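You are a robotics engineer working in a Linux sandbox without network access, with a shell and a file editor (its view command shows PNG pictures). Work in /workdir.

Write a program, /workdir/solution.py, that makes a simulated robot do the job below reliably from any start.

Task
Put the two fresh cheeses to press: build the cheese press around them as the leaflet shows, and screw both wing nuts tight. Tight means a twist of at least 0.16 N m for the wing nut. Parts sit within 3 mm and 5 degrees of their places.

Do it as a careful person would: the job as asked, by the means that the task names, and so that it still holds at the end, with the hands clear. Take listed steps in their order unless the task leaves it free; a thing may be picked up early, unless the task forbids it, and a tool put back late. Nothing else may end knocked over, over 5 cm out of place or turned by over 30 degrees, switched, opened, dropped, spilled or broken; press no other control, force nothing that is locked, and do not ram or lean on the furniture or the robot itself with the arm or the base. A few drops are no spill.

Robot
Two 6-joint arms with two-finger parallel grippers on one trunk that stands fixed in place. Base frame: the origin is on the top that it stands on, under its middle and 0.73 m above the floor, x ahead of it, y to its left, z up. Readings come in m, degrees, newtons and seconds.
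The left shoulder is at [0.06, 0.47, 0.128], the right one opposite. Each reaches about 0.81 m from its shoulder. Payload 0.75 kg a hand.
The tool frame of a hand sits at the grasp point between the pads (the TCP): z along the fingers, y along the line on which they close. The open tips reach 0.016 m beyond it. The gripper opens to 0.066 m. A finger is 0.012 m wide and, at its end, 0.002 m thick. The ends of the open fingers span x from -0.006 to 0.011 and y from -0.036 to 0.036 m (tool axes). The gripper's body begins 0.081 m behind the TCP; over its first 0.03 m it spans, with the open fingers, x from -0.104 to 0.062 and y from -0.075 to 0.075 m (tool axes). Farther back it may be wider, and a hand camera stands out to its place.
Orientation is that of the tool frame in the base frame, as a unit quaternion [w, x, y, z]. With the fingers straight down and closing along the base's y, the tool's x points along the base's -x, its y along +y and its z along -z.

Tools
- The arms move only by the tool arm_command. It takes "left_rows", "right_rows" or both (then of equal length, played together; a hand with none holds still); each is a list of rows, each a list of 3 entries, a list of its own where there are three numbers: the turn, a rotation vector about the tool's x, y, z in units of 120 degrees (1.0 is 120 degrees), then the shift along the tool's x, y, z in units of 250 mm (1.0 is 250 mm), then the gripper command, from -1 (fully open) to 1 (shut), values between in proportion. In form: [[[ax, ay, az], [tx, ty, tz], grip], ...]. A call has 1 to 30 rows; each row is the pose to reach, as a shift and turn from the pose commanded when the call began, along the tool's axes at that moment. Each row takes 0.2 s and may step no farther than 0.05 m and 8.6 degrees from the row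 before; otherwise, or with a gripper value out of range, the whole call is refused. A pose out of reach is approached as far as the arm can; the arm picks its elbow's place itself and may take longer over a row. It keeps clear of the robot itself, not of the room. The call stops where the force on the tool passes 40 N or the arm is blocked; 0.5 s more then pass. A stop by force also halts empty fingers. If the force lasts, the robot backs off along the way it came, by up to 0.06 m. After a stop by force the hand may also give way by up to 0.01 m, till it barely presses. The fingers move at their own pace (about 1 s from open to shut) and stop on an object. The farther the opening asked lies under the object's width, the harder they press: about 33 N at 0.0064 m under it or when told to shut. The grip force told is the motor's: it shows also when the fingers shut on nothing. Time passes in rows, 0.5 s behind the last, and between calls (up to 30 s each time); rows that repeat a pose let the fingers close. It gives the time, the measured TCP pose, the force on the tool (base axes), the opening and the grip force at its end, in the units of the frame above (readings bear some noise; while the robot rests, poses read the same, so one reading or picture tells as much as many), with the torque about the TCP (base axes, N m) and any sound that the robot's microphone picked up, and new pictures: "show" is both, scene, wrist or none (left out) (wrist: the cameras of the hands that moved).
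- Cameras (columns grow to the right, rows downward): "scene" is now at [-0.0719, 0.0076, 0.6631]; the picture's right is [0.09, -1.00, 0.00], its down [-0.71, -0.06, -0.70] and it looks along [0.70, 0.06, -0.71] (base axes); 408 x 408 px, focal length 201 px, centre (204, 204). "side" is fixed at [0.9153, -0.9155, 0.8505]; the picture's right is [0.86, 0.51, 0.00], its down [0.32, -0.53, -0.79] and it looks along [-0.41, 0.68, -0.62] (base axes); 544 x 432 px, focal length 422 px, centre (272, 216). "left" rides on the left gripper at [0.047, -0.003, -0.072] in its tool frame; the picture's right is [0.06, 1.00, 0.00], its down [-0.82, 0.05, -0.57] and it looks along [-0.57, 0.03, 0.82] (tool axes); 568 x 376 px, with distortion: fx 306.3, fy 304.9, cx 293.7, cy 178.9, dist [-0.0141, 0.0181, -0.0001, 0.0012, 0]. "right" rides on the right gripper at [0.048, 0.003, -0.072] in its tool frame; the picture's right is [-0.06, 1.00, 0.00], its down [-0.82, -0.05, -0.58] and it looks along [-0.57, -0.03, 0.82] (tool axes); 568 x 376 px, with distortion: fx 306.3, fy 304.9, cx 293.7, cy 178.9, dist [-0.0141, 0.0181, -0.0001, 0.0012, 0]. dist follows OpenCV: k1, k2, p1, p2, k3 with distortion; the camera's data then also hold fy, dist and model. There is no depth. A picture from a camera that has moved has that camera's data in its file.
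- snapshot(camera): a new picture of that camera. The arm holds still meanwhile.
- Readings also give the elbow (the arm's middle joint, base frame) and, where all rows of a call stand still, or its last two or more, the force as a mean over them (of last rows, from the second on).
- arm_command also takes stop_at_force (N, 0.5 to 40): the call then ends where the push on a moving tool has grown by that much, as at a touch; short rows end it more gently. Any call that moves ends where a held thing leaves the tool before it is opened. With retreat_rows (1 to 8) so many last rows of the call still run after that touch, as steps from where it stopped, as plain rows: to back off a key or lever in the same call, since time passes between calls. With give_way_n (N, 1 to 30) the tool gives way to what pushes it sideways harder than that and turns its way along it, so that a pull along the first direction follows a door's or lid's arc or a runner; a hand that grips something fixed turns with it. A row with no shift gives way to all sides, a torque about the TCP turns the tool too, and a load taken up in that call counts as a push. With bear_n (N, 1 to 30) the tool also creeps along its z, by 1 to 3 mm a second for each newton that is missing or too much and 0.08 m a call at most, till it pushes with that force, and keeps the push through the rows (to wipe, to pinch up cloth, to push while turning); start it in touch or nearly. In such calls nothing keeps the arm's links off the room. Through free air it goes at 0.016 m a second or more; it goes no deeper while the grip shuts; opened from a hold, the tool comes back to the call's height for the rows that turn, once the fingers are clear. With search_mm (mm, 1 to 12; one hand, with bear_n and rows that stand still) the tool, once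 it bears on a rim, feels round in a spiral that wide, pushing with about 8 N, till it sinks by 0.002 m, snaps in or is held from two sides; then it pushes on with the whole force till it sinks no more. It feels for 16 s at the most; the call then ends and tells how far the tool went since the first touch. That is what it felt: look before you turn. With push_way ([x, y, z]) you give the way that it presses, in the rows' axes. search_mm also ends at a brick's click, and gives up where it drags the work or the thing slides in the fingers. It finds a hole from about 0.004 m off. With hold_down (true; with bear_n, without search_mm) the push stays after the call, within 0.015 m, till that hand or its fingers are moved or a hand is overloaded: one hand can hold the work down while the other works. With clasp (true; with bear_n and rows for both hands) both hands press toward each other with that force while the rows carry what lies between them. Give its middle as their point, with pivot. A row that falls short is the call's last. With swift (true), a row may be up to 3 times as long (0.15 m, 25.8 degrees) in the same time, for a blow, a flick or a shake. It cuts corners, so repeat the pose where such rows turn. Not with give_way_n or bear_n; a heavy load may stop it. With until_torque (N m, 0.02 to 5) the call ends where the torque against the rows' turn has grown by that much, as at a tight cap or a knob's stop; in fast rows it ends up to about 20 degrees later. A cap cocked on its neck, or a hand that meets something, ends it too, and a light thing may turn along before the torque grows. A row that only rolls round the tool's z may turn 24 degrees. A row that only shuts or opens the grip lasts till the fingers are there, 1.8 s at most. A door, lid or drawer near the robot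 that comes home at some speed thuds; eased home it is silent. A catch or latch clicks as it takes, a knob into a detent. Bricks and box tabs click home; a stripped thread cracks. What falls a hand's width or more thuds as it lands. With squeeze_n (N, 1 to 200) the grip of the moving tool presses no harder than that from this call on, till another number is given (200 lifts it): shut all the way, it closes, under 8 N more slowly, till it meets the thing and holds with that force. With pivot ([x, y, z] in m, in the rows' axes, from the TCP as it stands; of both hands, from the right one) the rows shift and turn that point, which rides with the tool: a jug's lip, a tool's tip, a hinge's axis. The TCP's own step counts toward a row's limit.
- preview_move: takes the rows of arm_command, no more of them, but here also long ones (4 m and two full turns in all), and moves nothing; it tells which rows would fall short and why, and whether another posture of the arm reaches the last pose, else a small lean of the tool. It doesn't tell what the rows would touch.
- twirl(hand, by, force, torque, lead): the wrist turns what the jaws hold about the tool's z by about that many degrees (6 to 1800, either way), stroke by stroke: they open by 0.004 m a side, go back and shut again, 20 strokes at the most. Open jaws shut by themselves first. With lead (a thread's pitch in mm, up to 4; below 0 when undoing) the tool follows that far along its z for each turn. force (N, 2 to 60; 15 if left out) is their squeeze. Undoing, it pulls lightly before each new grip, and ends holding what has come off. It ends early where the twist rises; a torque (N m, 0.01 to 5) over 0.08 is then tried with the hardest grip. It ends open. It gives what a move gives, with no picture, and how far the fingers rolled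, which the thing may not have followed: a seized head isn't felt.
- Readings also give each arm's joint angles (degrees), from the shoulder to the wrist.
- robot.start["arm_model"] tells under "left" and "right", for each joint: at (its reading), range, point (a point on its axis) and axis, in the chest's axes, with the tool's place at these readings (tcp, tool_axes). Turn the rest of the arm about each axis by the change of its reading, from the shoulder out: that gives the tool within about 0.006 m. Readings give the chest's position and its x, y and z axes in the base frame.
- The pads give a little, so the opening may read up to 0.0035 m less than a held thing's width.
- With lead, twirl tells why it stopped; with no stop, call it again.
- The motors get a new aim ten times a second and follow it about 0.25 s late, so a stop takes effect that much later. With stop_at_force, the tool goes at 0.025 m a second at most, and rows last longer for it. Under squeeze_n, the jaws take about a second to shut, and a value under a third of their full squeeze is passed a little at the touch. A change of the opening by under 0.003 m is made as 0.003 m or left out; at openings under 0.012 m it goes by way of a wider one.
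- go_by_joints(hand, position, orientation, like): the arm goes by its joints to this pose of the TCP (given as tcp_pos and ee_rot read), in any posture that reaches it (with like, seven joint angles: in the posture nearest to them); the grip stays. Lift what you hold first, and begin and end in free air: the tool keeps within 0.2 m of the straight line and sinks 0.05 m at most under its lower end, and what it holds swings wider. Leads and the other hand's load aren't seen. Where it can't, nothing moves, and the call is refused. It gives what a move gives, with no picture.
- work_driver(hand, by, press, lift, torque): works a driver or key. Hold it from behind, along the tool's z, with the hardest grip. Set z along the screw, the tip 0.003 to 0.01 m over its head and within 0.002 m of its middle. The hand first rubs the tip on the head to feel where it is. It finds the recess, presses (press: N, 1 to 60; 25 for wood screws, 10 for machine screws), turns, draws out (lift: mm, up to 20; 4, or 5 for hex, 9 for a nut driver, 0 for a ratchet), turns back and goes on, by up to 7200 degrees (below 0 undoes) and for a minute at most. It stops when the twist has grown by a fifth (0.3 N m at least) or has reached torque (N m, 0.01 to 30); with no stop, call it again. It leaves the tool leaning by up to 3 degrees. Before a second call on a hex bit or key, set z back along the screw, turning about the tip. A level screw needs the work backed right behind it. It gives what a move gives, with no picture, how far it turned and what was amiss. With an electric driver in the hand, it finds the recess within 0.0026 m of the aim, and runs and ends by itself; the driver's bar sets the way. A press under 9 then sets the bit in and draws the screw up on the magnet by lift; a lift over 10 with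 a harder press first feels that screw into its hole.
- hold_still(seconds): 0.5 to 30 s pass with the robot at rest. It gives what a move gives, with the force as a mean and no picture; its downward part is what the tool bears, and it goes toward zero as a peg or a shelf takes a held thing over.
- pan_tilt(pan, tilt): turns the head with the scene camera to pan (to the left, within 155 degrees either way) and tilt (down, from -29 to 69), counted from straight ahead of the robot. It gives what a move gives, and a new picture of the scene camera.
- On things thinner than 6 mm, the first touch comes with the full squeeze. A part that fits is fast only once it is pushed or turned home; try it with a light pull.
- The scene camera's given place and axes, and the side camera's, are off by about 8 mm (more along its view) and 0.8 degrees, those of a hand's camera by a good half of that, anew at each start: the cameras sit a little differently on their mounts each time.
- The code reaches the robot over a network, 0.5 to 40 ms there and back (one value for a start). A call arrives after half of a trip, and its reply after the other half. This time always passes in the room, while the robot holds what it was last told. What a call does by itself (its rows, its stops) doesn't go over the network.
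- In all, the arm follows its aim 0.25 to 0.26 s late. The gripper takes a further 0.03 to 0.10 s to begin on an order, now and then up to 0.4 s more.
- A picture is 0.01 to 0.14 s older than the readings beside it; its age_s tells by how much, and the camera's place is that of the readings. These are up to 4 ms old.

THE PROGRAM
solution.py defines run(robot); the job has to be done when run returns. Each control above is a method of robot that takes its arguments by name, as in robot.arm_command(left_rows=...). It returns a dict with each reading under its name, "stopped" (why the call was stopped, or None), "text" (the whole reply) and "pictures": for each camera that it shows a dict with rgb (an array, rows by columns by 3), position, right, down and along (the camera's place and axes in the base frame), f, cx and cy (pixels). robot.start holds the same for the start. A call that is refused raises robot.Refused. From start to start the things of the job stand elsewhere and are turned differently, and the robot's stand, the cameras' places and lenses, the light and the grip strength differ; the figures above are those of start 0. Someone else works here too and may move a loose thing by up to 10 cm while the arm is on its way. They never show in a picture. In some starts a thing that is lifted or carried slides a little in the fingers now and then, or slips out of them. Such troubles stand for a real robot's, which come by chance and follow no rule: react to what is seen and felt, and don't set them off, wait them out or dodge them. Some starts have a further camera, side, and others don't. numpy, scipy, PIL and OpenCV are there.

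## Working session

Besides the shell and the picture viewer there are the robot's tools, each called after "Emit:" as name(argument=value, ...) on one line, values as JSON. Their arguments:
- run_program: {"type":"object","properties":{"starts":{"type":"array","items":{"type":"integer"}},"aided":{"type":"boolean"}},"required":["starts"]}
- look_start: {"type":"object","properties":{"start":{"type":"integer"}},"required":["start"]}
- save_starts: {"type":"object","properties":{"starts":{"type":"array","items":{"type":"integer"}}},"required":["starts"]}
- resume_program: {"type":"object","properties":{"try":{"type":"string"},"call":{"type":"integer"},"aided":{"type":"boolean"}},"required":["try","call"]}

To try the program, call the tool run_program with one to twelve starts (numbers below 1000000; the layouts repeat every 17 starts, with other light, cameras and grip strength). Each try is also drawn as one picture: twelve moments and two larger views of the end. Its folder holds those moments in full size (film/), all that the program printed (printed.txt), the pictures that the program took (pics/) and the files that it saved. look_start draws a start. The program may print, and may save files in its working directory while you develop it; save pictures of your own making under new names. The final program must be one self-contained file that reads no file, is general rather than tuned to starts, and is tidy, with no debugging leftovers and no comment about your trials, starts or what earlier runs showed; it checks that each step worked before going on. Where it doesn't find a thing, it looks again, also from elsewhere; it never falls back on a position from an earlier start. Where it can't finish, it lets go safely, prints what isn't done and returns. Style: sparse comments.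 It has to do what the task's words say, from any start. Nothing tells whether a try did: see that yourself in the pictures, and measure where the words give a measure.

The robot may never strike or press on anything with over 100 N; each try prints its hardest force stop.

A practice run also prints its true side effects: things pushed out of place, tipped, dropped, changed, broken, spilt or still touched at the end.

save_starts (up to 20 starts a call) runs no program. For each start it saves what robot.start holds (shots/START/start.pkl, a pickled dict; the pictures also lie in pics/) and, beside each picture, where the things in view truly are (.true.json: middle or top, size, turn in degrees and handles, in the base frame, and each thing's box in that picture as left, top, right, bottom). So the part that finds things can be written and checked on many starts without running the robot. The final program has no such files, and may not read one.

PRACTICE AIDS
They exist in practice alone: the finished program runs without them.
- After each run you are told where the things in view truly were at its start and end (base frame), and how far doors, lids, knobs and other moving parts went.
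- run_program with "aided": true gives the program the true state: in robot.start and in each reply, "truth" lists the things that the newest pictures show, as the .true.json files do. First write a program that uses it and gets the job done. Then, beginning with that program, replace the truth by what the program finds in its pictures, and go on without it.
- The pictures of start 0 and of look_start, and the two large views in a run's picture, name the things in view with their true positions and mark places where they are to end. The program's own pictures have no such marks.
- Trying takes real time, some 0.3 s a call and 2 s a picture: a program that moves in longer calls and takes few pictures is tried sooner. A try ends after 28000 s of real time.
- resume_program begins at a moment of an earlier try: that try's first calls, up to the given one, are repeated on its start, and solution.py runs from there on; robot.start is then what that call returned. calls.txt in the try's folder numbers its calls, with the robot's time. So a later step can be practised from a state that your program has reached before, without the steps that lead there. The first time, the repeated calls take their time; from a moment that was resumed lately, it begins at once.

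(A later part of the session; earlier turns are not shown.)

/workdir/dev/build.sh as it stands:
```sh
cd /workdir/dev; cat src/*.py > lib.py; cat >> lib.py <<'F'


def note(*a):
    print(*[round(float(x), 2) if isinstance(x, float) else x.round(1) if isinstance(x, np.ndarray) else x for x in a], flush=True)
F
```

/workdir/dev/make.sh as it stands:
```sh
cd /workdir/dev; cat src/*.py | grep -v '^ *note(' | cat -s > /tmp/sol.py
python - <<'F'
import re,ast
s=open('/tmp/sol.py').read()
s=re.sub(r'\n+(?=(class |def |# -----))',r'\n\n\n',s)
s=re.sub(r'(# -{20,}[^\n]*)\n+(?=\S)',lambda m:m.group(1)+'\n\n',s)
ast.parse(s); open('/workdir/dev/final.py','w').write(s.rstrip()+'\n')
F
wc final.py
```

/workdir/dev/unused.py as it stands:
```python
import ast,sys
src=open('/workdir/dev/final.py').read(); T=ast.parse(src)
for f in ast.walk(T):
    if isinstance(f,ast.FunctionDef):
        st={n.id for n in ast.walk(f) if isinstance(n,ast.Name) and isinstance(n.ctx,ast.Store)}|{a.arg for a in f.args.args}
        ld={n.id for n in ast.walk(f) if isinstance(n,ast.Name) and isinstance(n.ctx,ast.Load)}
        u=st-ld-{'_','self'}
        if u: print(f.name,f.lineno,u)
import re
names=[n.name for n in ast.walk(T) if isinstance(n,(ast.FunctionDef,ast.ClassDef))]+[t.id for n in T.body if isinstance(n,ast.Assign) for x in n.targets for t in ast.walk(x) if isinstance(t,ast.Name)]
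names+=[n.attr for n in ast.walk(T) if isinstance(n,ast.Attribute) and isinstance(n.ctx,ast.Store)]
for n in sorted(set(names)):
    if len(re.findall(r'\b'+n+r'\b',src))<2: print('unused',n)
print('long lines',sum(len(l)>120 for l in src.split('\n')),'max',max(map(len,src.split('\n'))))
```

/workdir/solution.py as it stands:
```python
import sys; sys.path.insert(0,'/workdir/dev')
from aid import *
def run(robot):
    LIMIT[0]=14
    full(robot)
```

Emit:
run_program(starts=[185,186,187,188,189,190,191,192,194], aided=true)

```text
start 185: the program ran to its end; ended at 1688 s after 722 calls; force stops 0; side effects: none; picture: runs/067_start185/film.png
truly, at the start (base frame, m): cheese press base middle [0.459, -0.056, 0.08], turned 111.0 degrees; whey pan middle [0.43, -0.395, 0.019], turned -163.0 degrees; press bar middle [0.511, -0.286, 0.019], turned -175.0 degrees; cheese hoop middle [0.696, 0.148, 0.03], turned 73.0 degrees; fresh cheese middle [0.504, 0.182, 0.025], turned 84.0 degrees; cheese follower middle [0.415, 0.134, 0.028], turned -27.0 degrees; press spring middle [0.645, -0.445, 0.025], turned 95.0 degrees; spring collar middle [0.641, -0.395, 0.015], turned 95.0 degrees; cheese hoop middle [0.699, 0.348, 0.03], turned -56.0 degrees; fresh cheese middle [0.514, 0.36, 0.025], turned -137.0 degrees; cheese follower middle [0.432, 0.331, 0.028], turned -154.0 degrees; press spring middle [0.516, -0.478, 0.025], turned 84.0 degrees; spring collar middle [0.556, -0.424, 0.015], turned 159.0 degrees; wing nut middle [0.562, -0.482, 0.018], turned 38.0 degrees; wing nut middle [0.585, -0.348, 0.021], turned 95.0 degrees; leaflet middle [0.199, -0.052, 0.133], turned 89.0 degrees
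truly, at the end (base frame, m): cheese press base middle [0.388, -0.028, 0.08], turned 87.0 degrees; whey pan middle [0.388, -0.027, 0.027], turned 87.0 degrees; press bar middle [0.388, -0.028, 0.101], turned -93.0 degrees; cheese hoop middle [0.385, -0.068, 0.046], turned -4.0 degrees; fresh cheese middle [0.386, -0.066, 0.041], turned 14.0 degrees; cheese follower middle [0.385, -0.069, 0.074], turned -74.0 degrees; press spring middle [0.383, -0.129, 0.125], turned -21.0 degrees; spring collar middle [0.383, -0.129, 0.145], turned 51.0 degrees; cheese hoop middle [0.389, 0.013, 0.046], turned 68.0 degrees; fresh cheese middle [0.387, 0.012, 0.041], turned 68.0 degrees; cheese follower middle [0.39, 0.013, 0.074], turned -179.0 degrees; press spring middle [0.393, 0.074, 0.125], turned -115.0 degrees; spring collar middle [0.393, 0.074, 0.145], turned 147.0 degrees; wing nut middle [0.383, -0.129, 0.162], turned -9.0 degrees; wing nut middle [0.393, 0.074, 0.162], turned 170.0 degrees; press bar board middle [0.518, -0.366, 0.009], turned 95.0 degrees

start 186: the program ran to its end; ended at 1862 s after 818 calls; force stops 0; side effects: none; picture: runs/067_start186/film.png
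truly, at the start (base frame, m): cheese press base middle [0.484, 0.079, 0.08], turned 5.0 degrees; whey pan middle [0.462, -0.39, 0.017], turned 108.0 degrees; press bar middle [0.525, -0.17, 0.019], turned -180.0 degrees; cheese hoop middle [0.62, 0.486, 0.03], turned -73.0 degrees; fresh cheese middle [0.501, 0.253, 0.025], turned -131.0 degrees; cheese follower middle [0.419, 0.329, 0.028], turned -154.0 degrees; press spring middle [0.598, -0.401, 0.01], turned -2.0 degrees; spring collar middle [0.645, -0.29, 0.015], turned 90.0 degrees; cheese hoop middle [0.59, 0.389, 0.034], turned -178.0 degrees; fresh cheese middle [0.502, 0.443, 0.025], turned 86.0 degrees; cheese follower middle [0.401, 0.455, 0.028], turned 97.0 degrees; press spring middle [0.582, -0.298, 0.025], turned -113.0 degrees; spring collar middle [0.655, -0.357, 0.015], turned -124.0 degrees; wing nut middle [0.667, -0.25, 0.017], turned 171.0 degrees; wing nut middle [0.533, -0.217, 0.018], turned 173.0 degrees; leaflet middle [0.198, -0.06, 0.133], turned 79.0 degrees
truly, at the end (base frame, m): cheese press base middle [0.4, 0.025, 0.08], turned 83.0 degrees; whey pan middle [0.4, 0.025, 0.027], turned -97.0 degrees; press bar middle [0.399, 0.026, 0.101], turned -97.0 degrees; cheese hoop middle [0.405, 0.064, 0.046], turned -94.0 degrees; fresh cheese middle [0.396, -0.014, 0.041], turned 159.0 degrees; cheese follower middle [0.395, -0.014, 0.074], turned -102.0 degrees; press spring middle [0.388, -0.078, 0.125], turned -151.0 degrees; spring collar middle [0.411, 0.126, 0.145], turned 142.0 degrees; cheese hoop middle [0.396, -0.014, 0.046], turned 176.0 degrees; fresh cheese middle [0.406, 0.064, 0.041], turned 91.0 degrees; cheese follower middle [0.405, 0.064, 0.074], turned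 -134.0 degrees; press spring middle [0.412, 0.126, 0.125], turned -153.0 degrees; spring collar middle [0.388, -0.076, 0.145], turned -86.0 degrees; wing nut middle [0.388, -0.076, 0.162], turned -56.0 degrees; wing nut middle [0.411, 0.126, 0.162], turned 178.0 degrees; cheese hoop board middle [0.515, 0.348, 0.005], turned 86.0 degrees

start 187: the program ran to its end; ended at 1898 s after 826 calls; force stops 0; side effects: none; picture: runs/067_start187/film.png
truly, at the start (base frame, m): cheese press base middle [0.473, 0.076, 0.08], turned 9.0 degrees; whey pan middle [0.465, -0.286, 0.019], turned 179.0 degrees; press bar middle [0.438, -0.101, 0.016], turned 163.0 degrees; cheese hoop middle [0.674, 0.229, 0.03], turned 153.0 degrees; fresh cheese middle [0.555, 0.247, 0.025], turned -55.0 degrees; cheese follower middle [0.453, 0.292, 0.028], turned 30.0 degrees; press spring middle [0.598, -0.348, 0.025], turned -118.0 degrees; spring collar middle [0.506, -0.368, 0.012], turned 7.0 degrees; cheese hoop middle [0.69, 0.402, 0.03], turned 1.0 degrees; fresh cheese middle [0.495, 0.443, 0.025], turned -135.0 degrees; cheese follower middle [0.385, 0.393, 0.028], turned -63.0 degrees; press spring middle [0.646, -0.379, 0.015], turned -113.0 degrees; spring collar middle [0.588, -0.284, 0.015], turned 89.0 degrees; wing nut middle [0.634, -0.264, 0.018], turned -90.0 degrees; wing nut middle [0.506, -0.205, 0.018], turned -13.0 degrees; leaflet middle [0.18, 0.088, 0.133], turned 91.0 degrees
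truly, at the end (base frame, m): cheese press base middle [0.377, 0.082, 0.08], turned 75.0 degrees; whey pan middle [0.378, 0.082, 0.027], turned -105.0 degrees; press bar middle [0.378, 0.083, 0.101], turned -105.0 degrees; cheese hoop middle [0.367, 0.043, 0.046], turned 48.0 degrees; fresh cheese middle [0.366, 0.043, 0.041], turned -17.0 degrees; cheese follower middle [0.368, 0.044, 0.074], turned 136.0 degrees; press spring middle [0.405, 0.18, 0.125], turned -79.0 degrees; spring collar middle [0.351, -0.016, 0.145], turned 177.0 degrees; cheese hoop middle [0.389, 0.12, 0.046], turned 33.0 degrees; fresh cheese middle [0.389, 0.118, 0.041], turned 101.0 degrees; cheese follower middle [0.389, 0.12, 0.074], turned -67.0 degrees; press spring middle [0.35, -0.015, 0.125], turned -114.0 degrees; spring collar middle [0.404, 0.181, 0.145], turned -160.0 degrees; wing nut middle [0.351, -0.017, 0.162], turned -100.0 degrees; wing nut middle [0.404, 0.181, 0.162], turned -112.0 degrees; cheese hoop board middle [0.516, 0.342, 0.005], turned 88.0 degrees

start 188: the program ran to its end; ended at 1762 s after 765 calls; force stops 0; side effects: none; picture: runs/067_start188/film.png
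truly, at the start (base frame, m): cheese press base middle [0.459, 0.063, 0.08], turned -169.0 degrees; whey pan middle [0.399, -0.274, 0.019], turned -89.0 degrees; press bar middle [0.47, -0.118, 0.015], turned -1.0 degrees; cheese hoop middle [0.619, 0.286, 0.034], turned 82.0 degrees; fresh cheese middle [0.524, 0.218, 0.022], turned -153.0 degrees; cheese follower middle [0.41, 0.353, 0.028], turned -148.0 degrees; press spring middle [0.487, -0.272, 0.025], turned -177.0 degrees; spring collar middle [0.629, -0.183, 0.015], turned -177.0 degrees; cheese hoop middle [0.633, 0.385, 0.034], turned 82.0 degrees; fresh cheese middle [0.536, 0.4, 0.025], turned 82.0 degrees; cheese follower middle [0.44, 0.444, 0.028], turned -56.0 degrees; press spring middle [0.612, -0.329, 0.025], turned -91.0 degrees; spring collar middle [0.537, -0.378, 0.011], turned 122.0 degrees; wing nut middle [0.541, -0.279, 0.018], turned -178.0 degrees; wing nut middle [0.529, -0.211, 0.018], turned -128.0 degrees; leaflet middle [0.189, 0.146, 0.133], turned 85.0 degrees
truly, at the end (base frame, m): cheese press base middle [0.363, 0.047, 0.08], turned -93.0 degrees; whey pan middle [0.363, 0.048, 0.027], turned 87.0 degrees; press bar middle [0.362, 0.047, 0.101], turned -93.0 degrees; cheese hoop middle [0.361, 0.008, 0.046], turned 81.0 degrees; fresh cheese middle [0.362, 0.009, 0.041], turned -180.0 degrees; cheese follower middle [0.361, 0.009, 0.074], turned -36.0 degrees; press spring middle [0.366, 0.148, 0.125], turned -65.0 degrees; spring collar middle [0.368, 0.149, 0.145], turned -129.0 degrees; cheese hoop middle [0.366, 0.087, 0.046], turned 22.0 degrees; fresh cheese middle [0.365, 0.087, 0.041], turned -49.0 degrees; cheese follower middle [0.365, 0.088, 0.074], turned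 166.0 degrees; press spring middle [0.36, -0.054, 0.125], turned -3.0 degrees; spring collar middle [0.358, -0.054, 0.145], turned -139.0 degrees; wing nut middle [0.358, -0.055, 0.162], turned 167.0 degrees; wing nut middle [0.367, 0.149, 0.162], turned 121.0 degrees; cheese hoop board middle [0.529, 0.35, 0.005], turned 82.0 degrees

start 189: the program ran to its end; ended at 1517 s after 674 calls; force stops 0; side effects: none; picture: runs/067_start189/film.png
truly, at the start (base frame, m): cheese press base middle [0.438, -0.075, 0.08], turned 152.0 degrees; whey pan middle [0.381, -0.461, 0.019], turned 37.0 degrees; press bar middle [0.468, -0.271, 0.019], turned -173.0 degrees; cheese hoop middle [0.636, 0.146, 0.03], turned -47.0 degrees; fresh cheese middle [0.458, 0.164, 0.025], turned -54.0 degrees; cheese follower middle [0.404, 0.264, 0.028], turned 169.0 degrees; press spring middle [0.591, -0.482, 0.01], turned -175.0 degrees; spring collar middle [0.569, -0.377, 0.015], turned 95.0 degrees; cheese hoop middle [0.602, 0.257, 0.034], turned -129.0 degrees; fresh cheese middle [0.483, 0.289, 0.025], turned 161.0 degrees; cheese follower middle [0.426, 0.368, 0.028], turned 107.0 degrees; press spring middle [0.522, -0.431, 0.025], turned 95.0 degrees; spring collar middle [0.517, -0.382, 0.015], turned 95.0 degrees; wing nut middle [0.565, -0.325, 0.021], turned 95.0 degrees; wing nut middle [0.377, -0.333, 0.018], turned -47.0 degrees; leaflet middle [0.169, -0.1, 0.133], turned 92.0 degrees
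truly, at the end (base frame, m): cheese press base middle [0.355, -0.011, 0.08], turned 86.0 degrees; whey pan middle [0.355, -0.011, 0.027], turned -94.0 degrees; press bar middle [0.356, -0.011, 0.101], turned -94.0 degrees; cheese hoop middle [0.352, -0.05, 0.046], turned -121.0 degrees; fresh cheese middle [0.352, -0.049, 0.041], turned 12.0 degrees; cheese follower middle [0.353, -0.05, 0.074], turned 175.0 degrees; press spring middle [0.348, -0.113, 0.125], turned -63.0 degrees; spring collar middle [0.348, -0.112, 0.145], turned 126.0 degrees; cheese hoop middle [0.359, 0.028, 0.046], turned -122.0 degrees; fresh cheese middle [0.358, 0.029, 0.041], turned 168.0 degrees; cheese follower middle [0.36, 0.028, 0.074], turned 172.0 degrees; press spring middle [0.362, 0.092, 0.125], turned 45.0 degrees; spring collar middle [0.364, 0.091, 0.145], turned 28.0 degrees; wing nut middle [0.347, -0.113, 0.162], turned 154.0 degrees; wing nut middle [0.363, 0.091, 0.162], turned 120.0 degrees; press bar board middle [0.447, -0.347, 0.009], turned 95.0 degrees

start 190: the program ran to its end; ended at 1488 s after 673 calls; force stops 0; side effects: none; picture: runs/067_start190/film.png
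truly, at the start (base frame, m): cheese press base middle [0.469, 0.005, 0.08], turned 172.0 degrees; whey pan middle [0.387, -0.333, 0.019], turned 144.0 degrees; press bar middle [0.562, -0.15, 0.019], turned -2.0 degrees; cheese hoop middle [0.623, 0.3, 0.034], turned 90.0 degrees; fresh cheese middle [0.598, 0.177, 0.015], turned -7.0 degrees; cheese follower middle [0.448, 0.249, 0.028], turned -34.0 degrees; press spring middle [0.518, -0.383, 0.015], turned 43.0 degrees; spring collar middle [0.592, -0.361, 0.015], turned -179.0 degrees; cheese hoop middle [0.358, 0.462, 0.029], turned -168.0 degrees; fresh cheese middle [0.617, 0.411, 0.025], turned 16.0 degrees; cheese follower middle [0.401, 0.368, 0.028], turned -175.0 degrees; press spring middle [0.567, -0.317, 0.025], turned -125.0 degrees; spring collar middle [0.635, -0.353, 0.015], turned 89.0 degrees; wing nut middle [0.648, -0.236, 0.021], turned 91.0 degrees; wing nut middle [0.516, -0.219, 0.018], turned 2.0 degrees; leaflet middle [0.201, 0.048, 0.133], turned 93.0 degrees
truly, at the end (base frame, m): cheese press base middle [0.391, 0.024, 0.08], turned 86.0 degrees; whey pan middle [0.392, 0.024, 0.027], turned 86.0 degrees; press bar middle [0.391, 0.025, 0.101], turned 86.0 degrees; cheese hoop middle [0.39, -0.016, 0.046], turned 100.0 degrees; fresh cheese middle [0.39, -0.015, 0.041], turned -76.0 degrees; cheese follower middle [0.39, -0.017, 0.074], turned -92.0 degrees; press spring middle [0.385, -0.077, 0.125], turned -4.0 degrees; spring collar middle [0.398, 0.126, 0.145], turned -178.0 degrees; cheese hoop middle [0.395, 0.065, 0.046], turned 59.0 degrees; fresh cheese middle [0.396, 0.065, 0.041], turned -90.0 degrees; cheese follower middle [0.396, 0.064, 0.074], turned -121.0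 degrees; press spring middle [0.399, 0.128, 0.125], turned -4.0 degrees; spring collar middle [0.384, -0.077, 0.145], turned 126.0 degrees; wing nut middle [0.384, -0.078, 0.162], turned 110.0 degrees; wing nut middle [0.399, 0.126, 0.162], turned 110.0 degrees; cheese hoop board middle [0.525, 0.35, 0.005], turned 90.0 degrees

start 191: the program ran to its end; ended at 1560 s after 684 calls; force stops 0; side effects: none; picture: runs/067_start191/film.png
truly, at the start (base frame, m): cheese press base middle [0.431, -0.056, 0.08], turned 114.0 degrees; whey pan middle [0.451, -0.408, 0.019], turned -173.0 degrees; press bar middle [0.49, -0.277, 0.019], turned -173.0 degrees; cheese hoop middle [0.641, 0.121, 0.032], turned -159.0 degrees; fresh cheese middle [0.548, 0.187, 0.025], turned -144.0 degrees; cheese follower middle [0.427, 0.2, 0.028], turned 90.0 degrees; press spring middle [0.63, -0.431, 0.025], turned 97.0 degrees; spring collar middle [0.624, -0.381, 0.015], turned 97.0 degrees; cheese hoop middle [0.68, 0.357, 0.03], turned 114.0 degrees; fresh cheese middle [0.533, 0.365, 0.025], turned -134.0 degrees; cheese follower middle [0.474, 0.276, 0.028], turned 154.0 degrees; press spring middle [0.53, -0.496, 0.009], turned 10.0 degrees; spring collar middle [0.573, -0.387, 0.015], turned 97.0 degrees; wing nut middle [0.592, -0.482, 0.008], turned 58.0 degrees; wing nut middle [0.566, -0.336, 0.021], turned 97.0 degrees; leaflet middle [0.183, 0.002, 0.133], turned 97.0 degrees
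truly, at the end (base frame, m): cheese press base middle [0.385, -0.015, 0.08], turned 87.0 degrees; whey pan middle [0.385, -0.016, 0.027], turned 88.0 degrees; press bar middle [0.386, -0.015, 0.101], turned -93.0 degrees; cheese hoop middle [0.384, -0.056, 0.046], turned 168.0 degrees; fresh cheese middle [0.385, -0.056, 0.041], turned 156.0 degrees; cheese follower middle [0.384, -0.056, 0.074], turned 170.0 degrees; press spring middle [0.39, 0.086, 0.125], turned 85.0 degrees; spring collar middle [0.381, -0.117, 0.145], turned 54.0 degrees; cheese hoop middle [0.387, 0.024, 0.046], turned 114.0 degrees; fresh cheese middle [0.388, 0.023, 0.041], turned -124.0 degrees; cheese follower middle [0.387, 0.023, 0.074], turned -94.0 degrees; press spring middle [0.382, -0.117, 0.125], turned 135.0 degrees; spring collar middle [0.39, 0.086, 0.145], turned 62.0 degrees; wing nut middle [0.38, -0.117, 0.162], turned -161.0 degrees; wing nut middle [0.39, 0.087, 0.162], turned 113.0 degrees; press bar board middle [0.5, -0.356, 0.009], turned 97.0 degrees

start 192: the program ran to its end; ended at 1578 s after 701 calls; force stops 0; side effects: none; picture: runs/067_start192/film.png
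truly, at the start (base frame, m): cheese press base middle [0.476, -0.056, 0.08], turned -26.0 degrees; whey pan middle [0.436, -0.448, 0.019], turned 91.0 degrees; press bar middle [0.479, -0.261, 0.019], turned -179.0 degrees; cheese hoop middle [0.386, 0.373, 0.03], turned 68.0 degrees; fresh cheese middle [0.588, 0.167, 0.025], turned -66.0 degrees; cheese follower middle [0.426, 0.193, 0.028], turned 86.0 degrees; press spring middle [0.532, -0.463, 0.025], turned 102.0 degrees; spring collar middle [0.554, -0.383, 0.015], turned 94.0 degrees; cheese hoop middle [0.653, 0.335, 0.034], turned 31.0 degrees; fresh cheese middle [0.506, 0.292, 0.025], turned -173.0 degrees; cheese follower middle [0.432, 0.293, 0.028], turned 86.0 degrees; press spring middle [0.664, -0.438, 0.025], turned 99.0 degrees; spring collar middle [0.51, -0.39, 0.015], turned 103.0 degrees; wing nut middle [0.637, -0.369, 0.018], turned 120.0 degrees; wing nut middle [0.495, -0.205, 0.008], turned -164.0 degrees; leaflet middle [0.188, 0.027, 0.133], turned 82.0 degrees
truly, at the end (base frame, m): cheese press base middle [0.382, -0.022, 0.08], turned -96.0 degrees; whey pan middle [0.382, -0.022, 0.027], turned 84.0 degrees; press bar middle [0.382, -0.021, 0.101], turned -96.0 degrees; cheese hoop middle [0.378, -0.061, 0.046], turned -138.0 degrees; fresh cheese middle [0.378, -0.059, 0.041], turned -99.0 degrees; cheese follower middle [0.378, -0.061, 0.074], turned -39.0 degrees; press spring middle [0.394, 0.08, 0.125], turned -122.0 degrees; spring collar middle [0.372, -0.124, 0.145], turned 131.0 degrees; cheese hoop middle [0.386, 0.017, 0.046], turned 26.0 degrees; fresh cheese middle [0.386, 0.017, 0.041], turned -147.0 degrees; cheese follower middle [0.386, 0.016, 0.074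], turned -37.0 degrees; press spring middle [0.374, -0.122, 0.125], turned 73.0 degrees; spring collar middle [0.392, 0.079, 0.145], turned 169.0 degrees; wing nut middle [0.372, -0.123, 0.162], turned 23.0 degrees; wing nut middle [0.391, 0.08, 0.162], turned 137.0 degrees; press bar board middle [0.526, -0.35, 0.009], turned 90.0 degrees

start 194: the program ran to its end; ended at 1773 s after 763 calls; force stops 0; side effects: none; picture: runs/067_start194/film.png
truly, at the start (base frame, m): cheese press base middle [0.429, 0.048, 0.08], turned 91.0 degrees; whey pan middle [0.47, -0.295, 0.019], turned -180.0 degrees; press bar middle [0.525, -0.17, 0.019], turned -180.0 degrees; cheese hoop middle [0.606, 0.275, 0.034], turned -162.0 degrees; fresh cheese middle [0.496, 0.247, 0.025], turned 63.0 degrees; cheese follower middle [0.42, 0.264, 0.028], turned 94.0 degrees; press spring middle [0.665, -0.367, 0.025], turned -144.0 degrees; spring collar middle [0.645, -0.29, 0.015], turned 90.0 degrees; cheese hoop middle [0.664, 0.468, 0.03], turned -175.0 degrees; fresh cheese middle [0.504, 0.424, 0.025], turned -20.0 degrees; cheese follower middle [0.369, 0.406, 0.028], turned -17.0 degrees; press spring middle [0.542, -0.4, 0.009], turned 178.0 degrees; spring collar middle [0.593, -0.29, 0.015], turned 90.0 degrees; wing nut middle [0.472, -0.375, 0.009], turned -156.0 degrees; wing nut middle [0.593, -0.238, 0.021], turned 90.0 degrees; leaflet middle [0.208, 0.105, 0.133], turned 81.0 degrees
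truly, at the end (base frame, m): cheese press base middle [0.393, 0.03, 0.08], turned 84.0 degrees; whey pan middle [0.394, 0.029, 0.027], turned -96.0 degrees; press bar middle [0.393, 0.031, 0.101], turned -96.0 degrees; cheese hoop middle [0.39, -0.011, 0.046], turned -164.0 degrees; fresh cheese middle [0.389, -0.009, 0.041], turned 64.0 degrees; cheese follower middle [0.39, -0.011, 0.074], turned 6.0 degrees; press spring middle [0.381, -0.069, 0.125], turned -148.0 degrees; spring collar middle [0.382, -0.071, 0.145], turned 100.0 degrees; cheese hoop middle [0.399, 0.069, 0.046], turned -133.0 degrees; fresh cheese middle [0.399, 0.07, 0.041], turned -168.0 degrees; cheese follower middle [0.399, 0.07, 0.074], turned -162.0 degrees; press spring middle [0.404, 0.13, 0.125], turned 142.0 degrees; spring collar middle [0.405, 0.131, 0.145], turned 79.0 degrees; wing nut middle [0.382, -0.071, 0.162], turned 62.0 degrees; wing nut middle [0.405, 0.131, 0.162], turned 16.0 degrees; cheese hoop board middle [0.512, 0.351, 0.005], turned 94.0 degrees
```

```bash
cd /workdir/runs; for d in 067*; do echo "## $d: $(tail -1 $d/notes.txt | cut -c1-150)"; awk '/^== /{k=$3} /RECOVER/{print "   ",k,$0} /verify|rough/{print "      ",$0}' $d/notes.txt | cut -c1-110; done
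```

```text
## 067_start185: The press is built and both wing nuts are tight.
    spring    RECOVER stopped in row 8 (right hand): the held thing left the tool; the commanded pose is now t
          verify 0.24 0.45 [ 737.2 -478.8    9.2]
          verify 0.72 0.6 [ 577.1 -420.4   19.7]
    spring    RECOVER a spring is not where it should be
          verify 0.81 0.68 [ 577.2 -419.9   20.8]
## 067_start186: The press is built and both wing nuts are tight.
    whey    RECOVER stopped in row 20 (right hand): the held thing left the tool; the commanded pose is now th
    cheese    RECOVER a cheese is not where it should be
          verify 1.05 1.01 [530.9 356.7  25.8]
    cheese    RECOVER stopped in row 5 (left hand): the held thing left the tool; the commanded pose is now th
          verify 1.1 1.09 [525.9 358.5  25.4]
    collar    RECOVER the collar cannot be put in as it is held
    wing    RECOVER a wing nut is not where it should be
          verify 0.91 0.85 [ 669.9 -258.2   16.3]
          rough 0 right 27.56 35.17
    wing    RECOVER a wing nut is not where it should be
          verify 0.78 0.66 [ 538.3 -433.6   10.8]
## 067_start187: The press is built and both wing nuts are tight.
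    follower    RECOVER stopped in row 6 (left hand): the held thing left the tool; the commanded pose is now 
          verify 0.82 0.74 [453.4 289.4  28.4]
    follower    RECOVER stopped in row 1 (left hand): the held thing left the tool; the commanded pose is now 
          verify 0.89 0.76 [452.7 284.4  28.5]
    bar    RECOVER stopped in row 7 (right hand): the held thing left the tool; the commanded pose is now the 
          verify 1.15 1.07 [ 457.1 -216.1   19.6]
    wing    RECOVER stopped in row 6 (right hand): the held thing left the tool; the commanded pose is now the
          verify 1.0 0.79 [ 508.6 -200.4   19.5]
    wing    RECOVER stopped in row 5 (right hand): the held thing left the tool; the commanded pose is now the
          verify 1.06 0.83 [ 635.5 -262.4   18.4]
## 067_start188: The press is built and both wing nuts are tight.
    follower    RECOVER a follower is not where it should be
          verify 0.81 0.7 [463.9 432.3  28. ]
    collar    RECOVER the collar cannot be put in as it is held
    wing    RECOVER a wing nut is not where it should be
          verify 0.74 0.81 [ 241.1 -144.7    7.4]
## 067_start189: The press is built and both wing nuts are tight.
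    whey    RECOVER stopped in row 6 (right hand): the held thing left the tool; the commanded pose is now the
          verify 0.93 0.85 [ 391.  -468.2   19.4]
## 067_start190: The press is built and both wing nuts are tight.
## 067_start191: The press is built and both wing nuts are tight.
    hoop    RECOVER a hoop is not where it should be
          verify 1.04 0.99 [642.1  41.4  24.2]
## 067_start192: The press is built and both wing nuts are tight.
## 067_start194: The press is built and both wing nuts are tight.
    spring    RECOVER the spring cannot be put in as it is held
    spring    RECOVER the spring has moved
    wing    RECOVER stopped in row 7 (right hand): the held thing left the tool; the commanded pose is now the
          verify 0.72 0.66 [406.2  70.1 117.4]
```

```bash
cd /workdir/runs; for s in 188 186 194; do echo "#### $s"; awk '/^== 13/{p=1} p' 067_start$s/notes.txt | grep -vE "stroke|   z |base \[|candidate|took|look \[" | cut -c1-120 | head -48; done
```

```text
#### 188
== 13 wing nut call 431
      shifted wing nut [43.2 45.3 81.7] [  0.1  -1.6   0.2   7.3 -15.7  -0.9]
   inspect 0.62 1
   direct 11.2 right
   approach 0.52 [ 0.  -0.  -0.  -0.6  0.3  0.3]
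   approach 0.51 [-0.  -0.2  0.  -0.7  0.6  0.4]
   width 10.5
   hold 0.67 1
   picked [ 0.9 -0.9  1.8  2.6 -0.7 -4.1]
   hold 0.66 1
   hold 0.68 2
   hover [-0.5 -0.   3.8 -0.2  0.1  0.1] [63. 34. 61.  5. 33. 36.]
   probe 0.0 [ 0.8  0.6 -1.8  0.6 -0.2  0.2]
   hold 0.68 2
   aside 1.5 above 1.1
      rejected press base 0.59 [-2.1 -1.3  0.3 -0.1  0.2  0.5]
   hold 0.63 2
   hover [-0.3 -1.4 -0.1 -0.4  0.3  0. ] [63. 35. 59.  1. 37. 36.]
   probe 0.0 [-0.6  0.5 -2.5  0.1 -0.3  0.2]
   hold 0.63 2
   aside 1.0 above -1.4
   confirm 0.64 0.64 aside 1.1 height -0.1 [-0.7  0.9 -0.1 -0.1 -0.  -1.5] [-0.6  0.9 -0.1 -0.5 -0.1 -1.5]
== 13 wing nut call 469
   approach 0.69 [-0.1 -0.1  0.   0.  -0.  -0.1]
   approach 0.68 [-0.1 -0.1 -0.  -0.   0.  -0.1]
== 14 wing nut call 590
      shifted wing nut [54.4 55.7 74.5] [ -0.5  -0.1   0.3  -2.6 -17.8  -1.2]
   inspect 0.56 1
   direct 13.62 right
   staged 8.02 right [ 576.  -336.    18.7]
   approach 0.59 [-0.1 -0.3  0.8  0.2  0.8  0.5]
   approach 0.60 [-0.2 -0.3  1.1  0.5  1.1  0.9]
   width 10.7
      shifted wing nut [44.7 61.9 80.4] [ 1.3 -2.4 -0.5 -5.1  1.6  6.8]
   hold 0.58 1
   picked [ 0.9 -2.2  1.4  4.5  3.1 -6.8]
   hold 0.55 1
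   set down 0.63 [ 240.  -144.     8.4] [ 1.   0.2  0.6  3.4  2.4 -0.7]
== 14 wing nut call 609
   inspect 0.41 1
lib.py", line 1659, in inspect call 611
   RECOVER a wing nut is not where it should be
   verify 0.74 0.81 [ 241.1 -144.7    7.4]
== 14 wing nut call 623
   inspect 0.48 1
   direct 9.48 right
   approach 0.47 [-0.   0.2 -0.1 -0.6 -0.3 -0. ]
   approach 0.46 [-0.1  0.2 -0.2 -0.5 -0.4 -0.2]
#### 186
== 13 wing nut call 427
   inspect 0.67 1
   direct 8.04 right
   approach 0.64 [-0.  0.  0. -0.  0.  0.]
   approach 0.55 [-0.  0.  0. -0. -0.  0.]
   width 10.6
   hold 0.61 1
   picked [-0.5 -0.5  0.   2.   0.3  0.8]
   hold 0.62 1
   hold 0.65 2
   hover [-0.1  0.4  2.9  0.   0.1  0.1] [ 61.  33.  65.  -6.  27. 147.]
   probe 0.0 [-0.   0.9 -2.6  0.1 -0.2  0.2]
   hold 0.64 2
   aside 0.0 above -1.2
   confirm 0.69 0.70 aside 0.2 height 0.1 [-0.2  0.1  0.1  0.1 -0.1 -2.4] [-0.2  0.   0.2  0.5 -0.5 -2.5]
== 13 wing nut call 452
   approach 0.57 [-0. -0. -0. -0.  0.  0.]
   approach 0.67 [ 0.  0. -0. -0.  0.  0.]
== 14 wing nut call 579
   inspect 0.62 1
   direct inf False
   staged 15.59 right [ 384.  -480.     9.8]
   approach 0.57 [-0.  -0.   0.1 -0.  -0.2 -0. ]
   approach 0.60 [-0.  -0.   0.1  0.  -0.3 -0.1]
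   width 2.7
ev/lib.py", line 1717, in pick call 588
   RECOVER a wing nut is not where it should be
   verify 0.91 0.85 [ 669.9 -258.2   16.3]
== 14 wing nut call 599
   inspect 0.73 1
   direct inf False
   rough 0 right 27.56 35.17
   approach 0.59 [-0.1 -0.  -0.1 -0.7  0.5  0.3]
   approach 0.59 [-0.1  0.  -0.1 -1.1  0.5  0.5]
   width 2.7
   hold 0.17 1
   picked [ 0.  0.  0. -0.  0.  0.]
   hold 0.19 1
   set down 0.24 [ 528.  -432.    14.1] [ 1.   0.7 -1.   0.   0.   0. ]
ib.py", line 1895, in set_down call 615
   RECOVER a wing nut is not where it should be
   verify 0.78 0.66 [ 538.3 -433.6   10.8]
== 14 wing nut call 626
   inspect 0.64 1
   direct inf False
   staged 8.78 right [ 432.  -288.    17.8]
   approach 0.56 [-0.1 -0.3 -0.1  0.  -0.2  0. ]
   approach 0.56 [-0.2 -0.3 -0.1  0.  -0.2  0.1]
#### 194
== 13 wing nut call 417
   inspect 0.67 1
   direct 5.61 right
   approach 0.66 [-0.  -0.   0.  -0.1  0.1  0. ]
   approach 0.61 [-0.  -0.   0.  -0.1  0.2  0. ]
   width 39.0
   hold 0.66 1
   picked [-0.3 -0.3  0.2  7.  -0.  -0.1]
   hold 0.60 1
   hold 0.63 2
   hover [ 0.5  0.1  4.  -0.1 -0.1  0. ] [ 58.  46.  36.   6.  56. 158.]
   ! 436 stopped in row 7 (right hand): the held thing left the tool; the commanded pose is now the measured one []
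dev/lib.py", line 953, in send call 436
   RECOVER stopped in row 7 (right hand): the held thing left the tool; the commanded pose is now the measured one
   in seat? 0.16 0.01
   verify 0.72 0.66 [406.2  70.1 117.4]
== 13 wing nut call 451
   inspect 0.70 1
   direct inf False
   staged 8.19 left [288. 384.   8.]
   approach 0.71 [-0.5  0.2  0.4  0.1 -0.   0.1]
   approach 0.63 [-0.7  0.2  0.7  0.1 -0.1 -0. ]
   width 10.5
   hold 0.66 1
   picked [ 0.4 -0.1 -1.  -0.3  1.6  0.6]
   hold 0.63 1
   set down 0.75 [288. 384.   8.] [-0.   0.3 -0.  -0.2 -0.5  0.8]
== 13 wing nut call 467
   inspect 0.56 1
   direct 6.67 left
   approach 0.65 [-0.   0.  -0.   0.4 -0.2  0. ]
   approach 0.60 [-0.1  0.  -0.   0.4 -0.3 -0. ]
   width 10.9
      shifted wing nut [51.4 55.1 63.1] [-2.9  0.4 -0.5  0.4  0.3 -6.4]
   hold 0.55 1
   picked [-1.3 -1.2  2.1  4.7  1.5  4.4]
   hold 0.51 1
   hold 0.50 2
   hover [-0.3 -0.5  3.3 -0.  -0.2 -0. ] [ -23.   25.   79.  -53.   86. -129.]
   probe 0.0 [-0.4  1.  -2.6 -0.4  0.1  0.1]
   hold 0.62 2
   aside 0.8 above -1.6
   confirm 0.58 0.58 aside 0.8 height -0.3 [ 0.4  0.7 -0.3 -0.1  0.1  0.8] [ 0.3  0.6 -0.3 -0.6  0.5  0.6]
== 13 wing nut call 490
   approach 0.69 [-0.  -0.1  0.   0.  -0.   0. ]
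   approach 0.70 [ 0.  -0.2  0.1  0.  -0.  -0. ]
== 14 wing nut call 603
   inspect 0.52 1
```

```bash
cd /workdir/dev; export OMP_NUM_THREADS=1 OPENBLAS_NUM_THREADS=1; bash build.sh; bash make.sh; python unused.py; awk 'length>120' final.py; wc -l final.py; cp final.py ../solution.py; grep -n "import\|open(\|truth\|aid" ../solution.py | head -30
```

```text
  2287  14108 112446 final.py
long lines 0 max 120
2287 final.py
7:from contextlib import suppress
8:from itertools import product
9:from operator import itemgetter
11:import cv2
12:import numpy as np
13:from scipy.linalg import block_diag
14:from scipy.spatial import ConvexHull
15:from scipy.spatial.transform import Rotation
```

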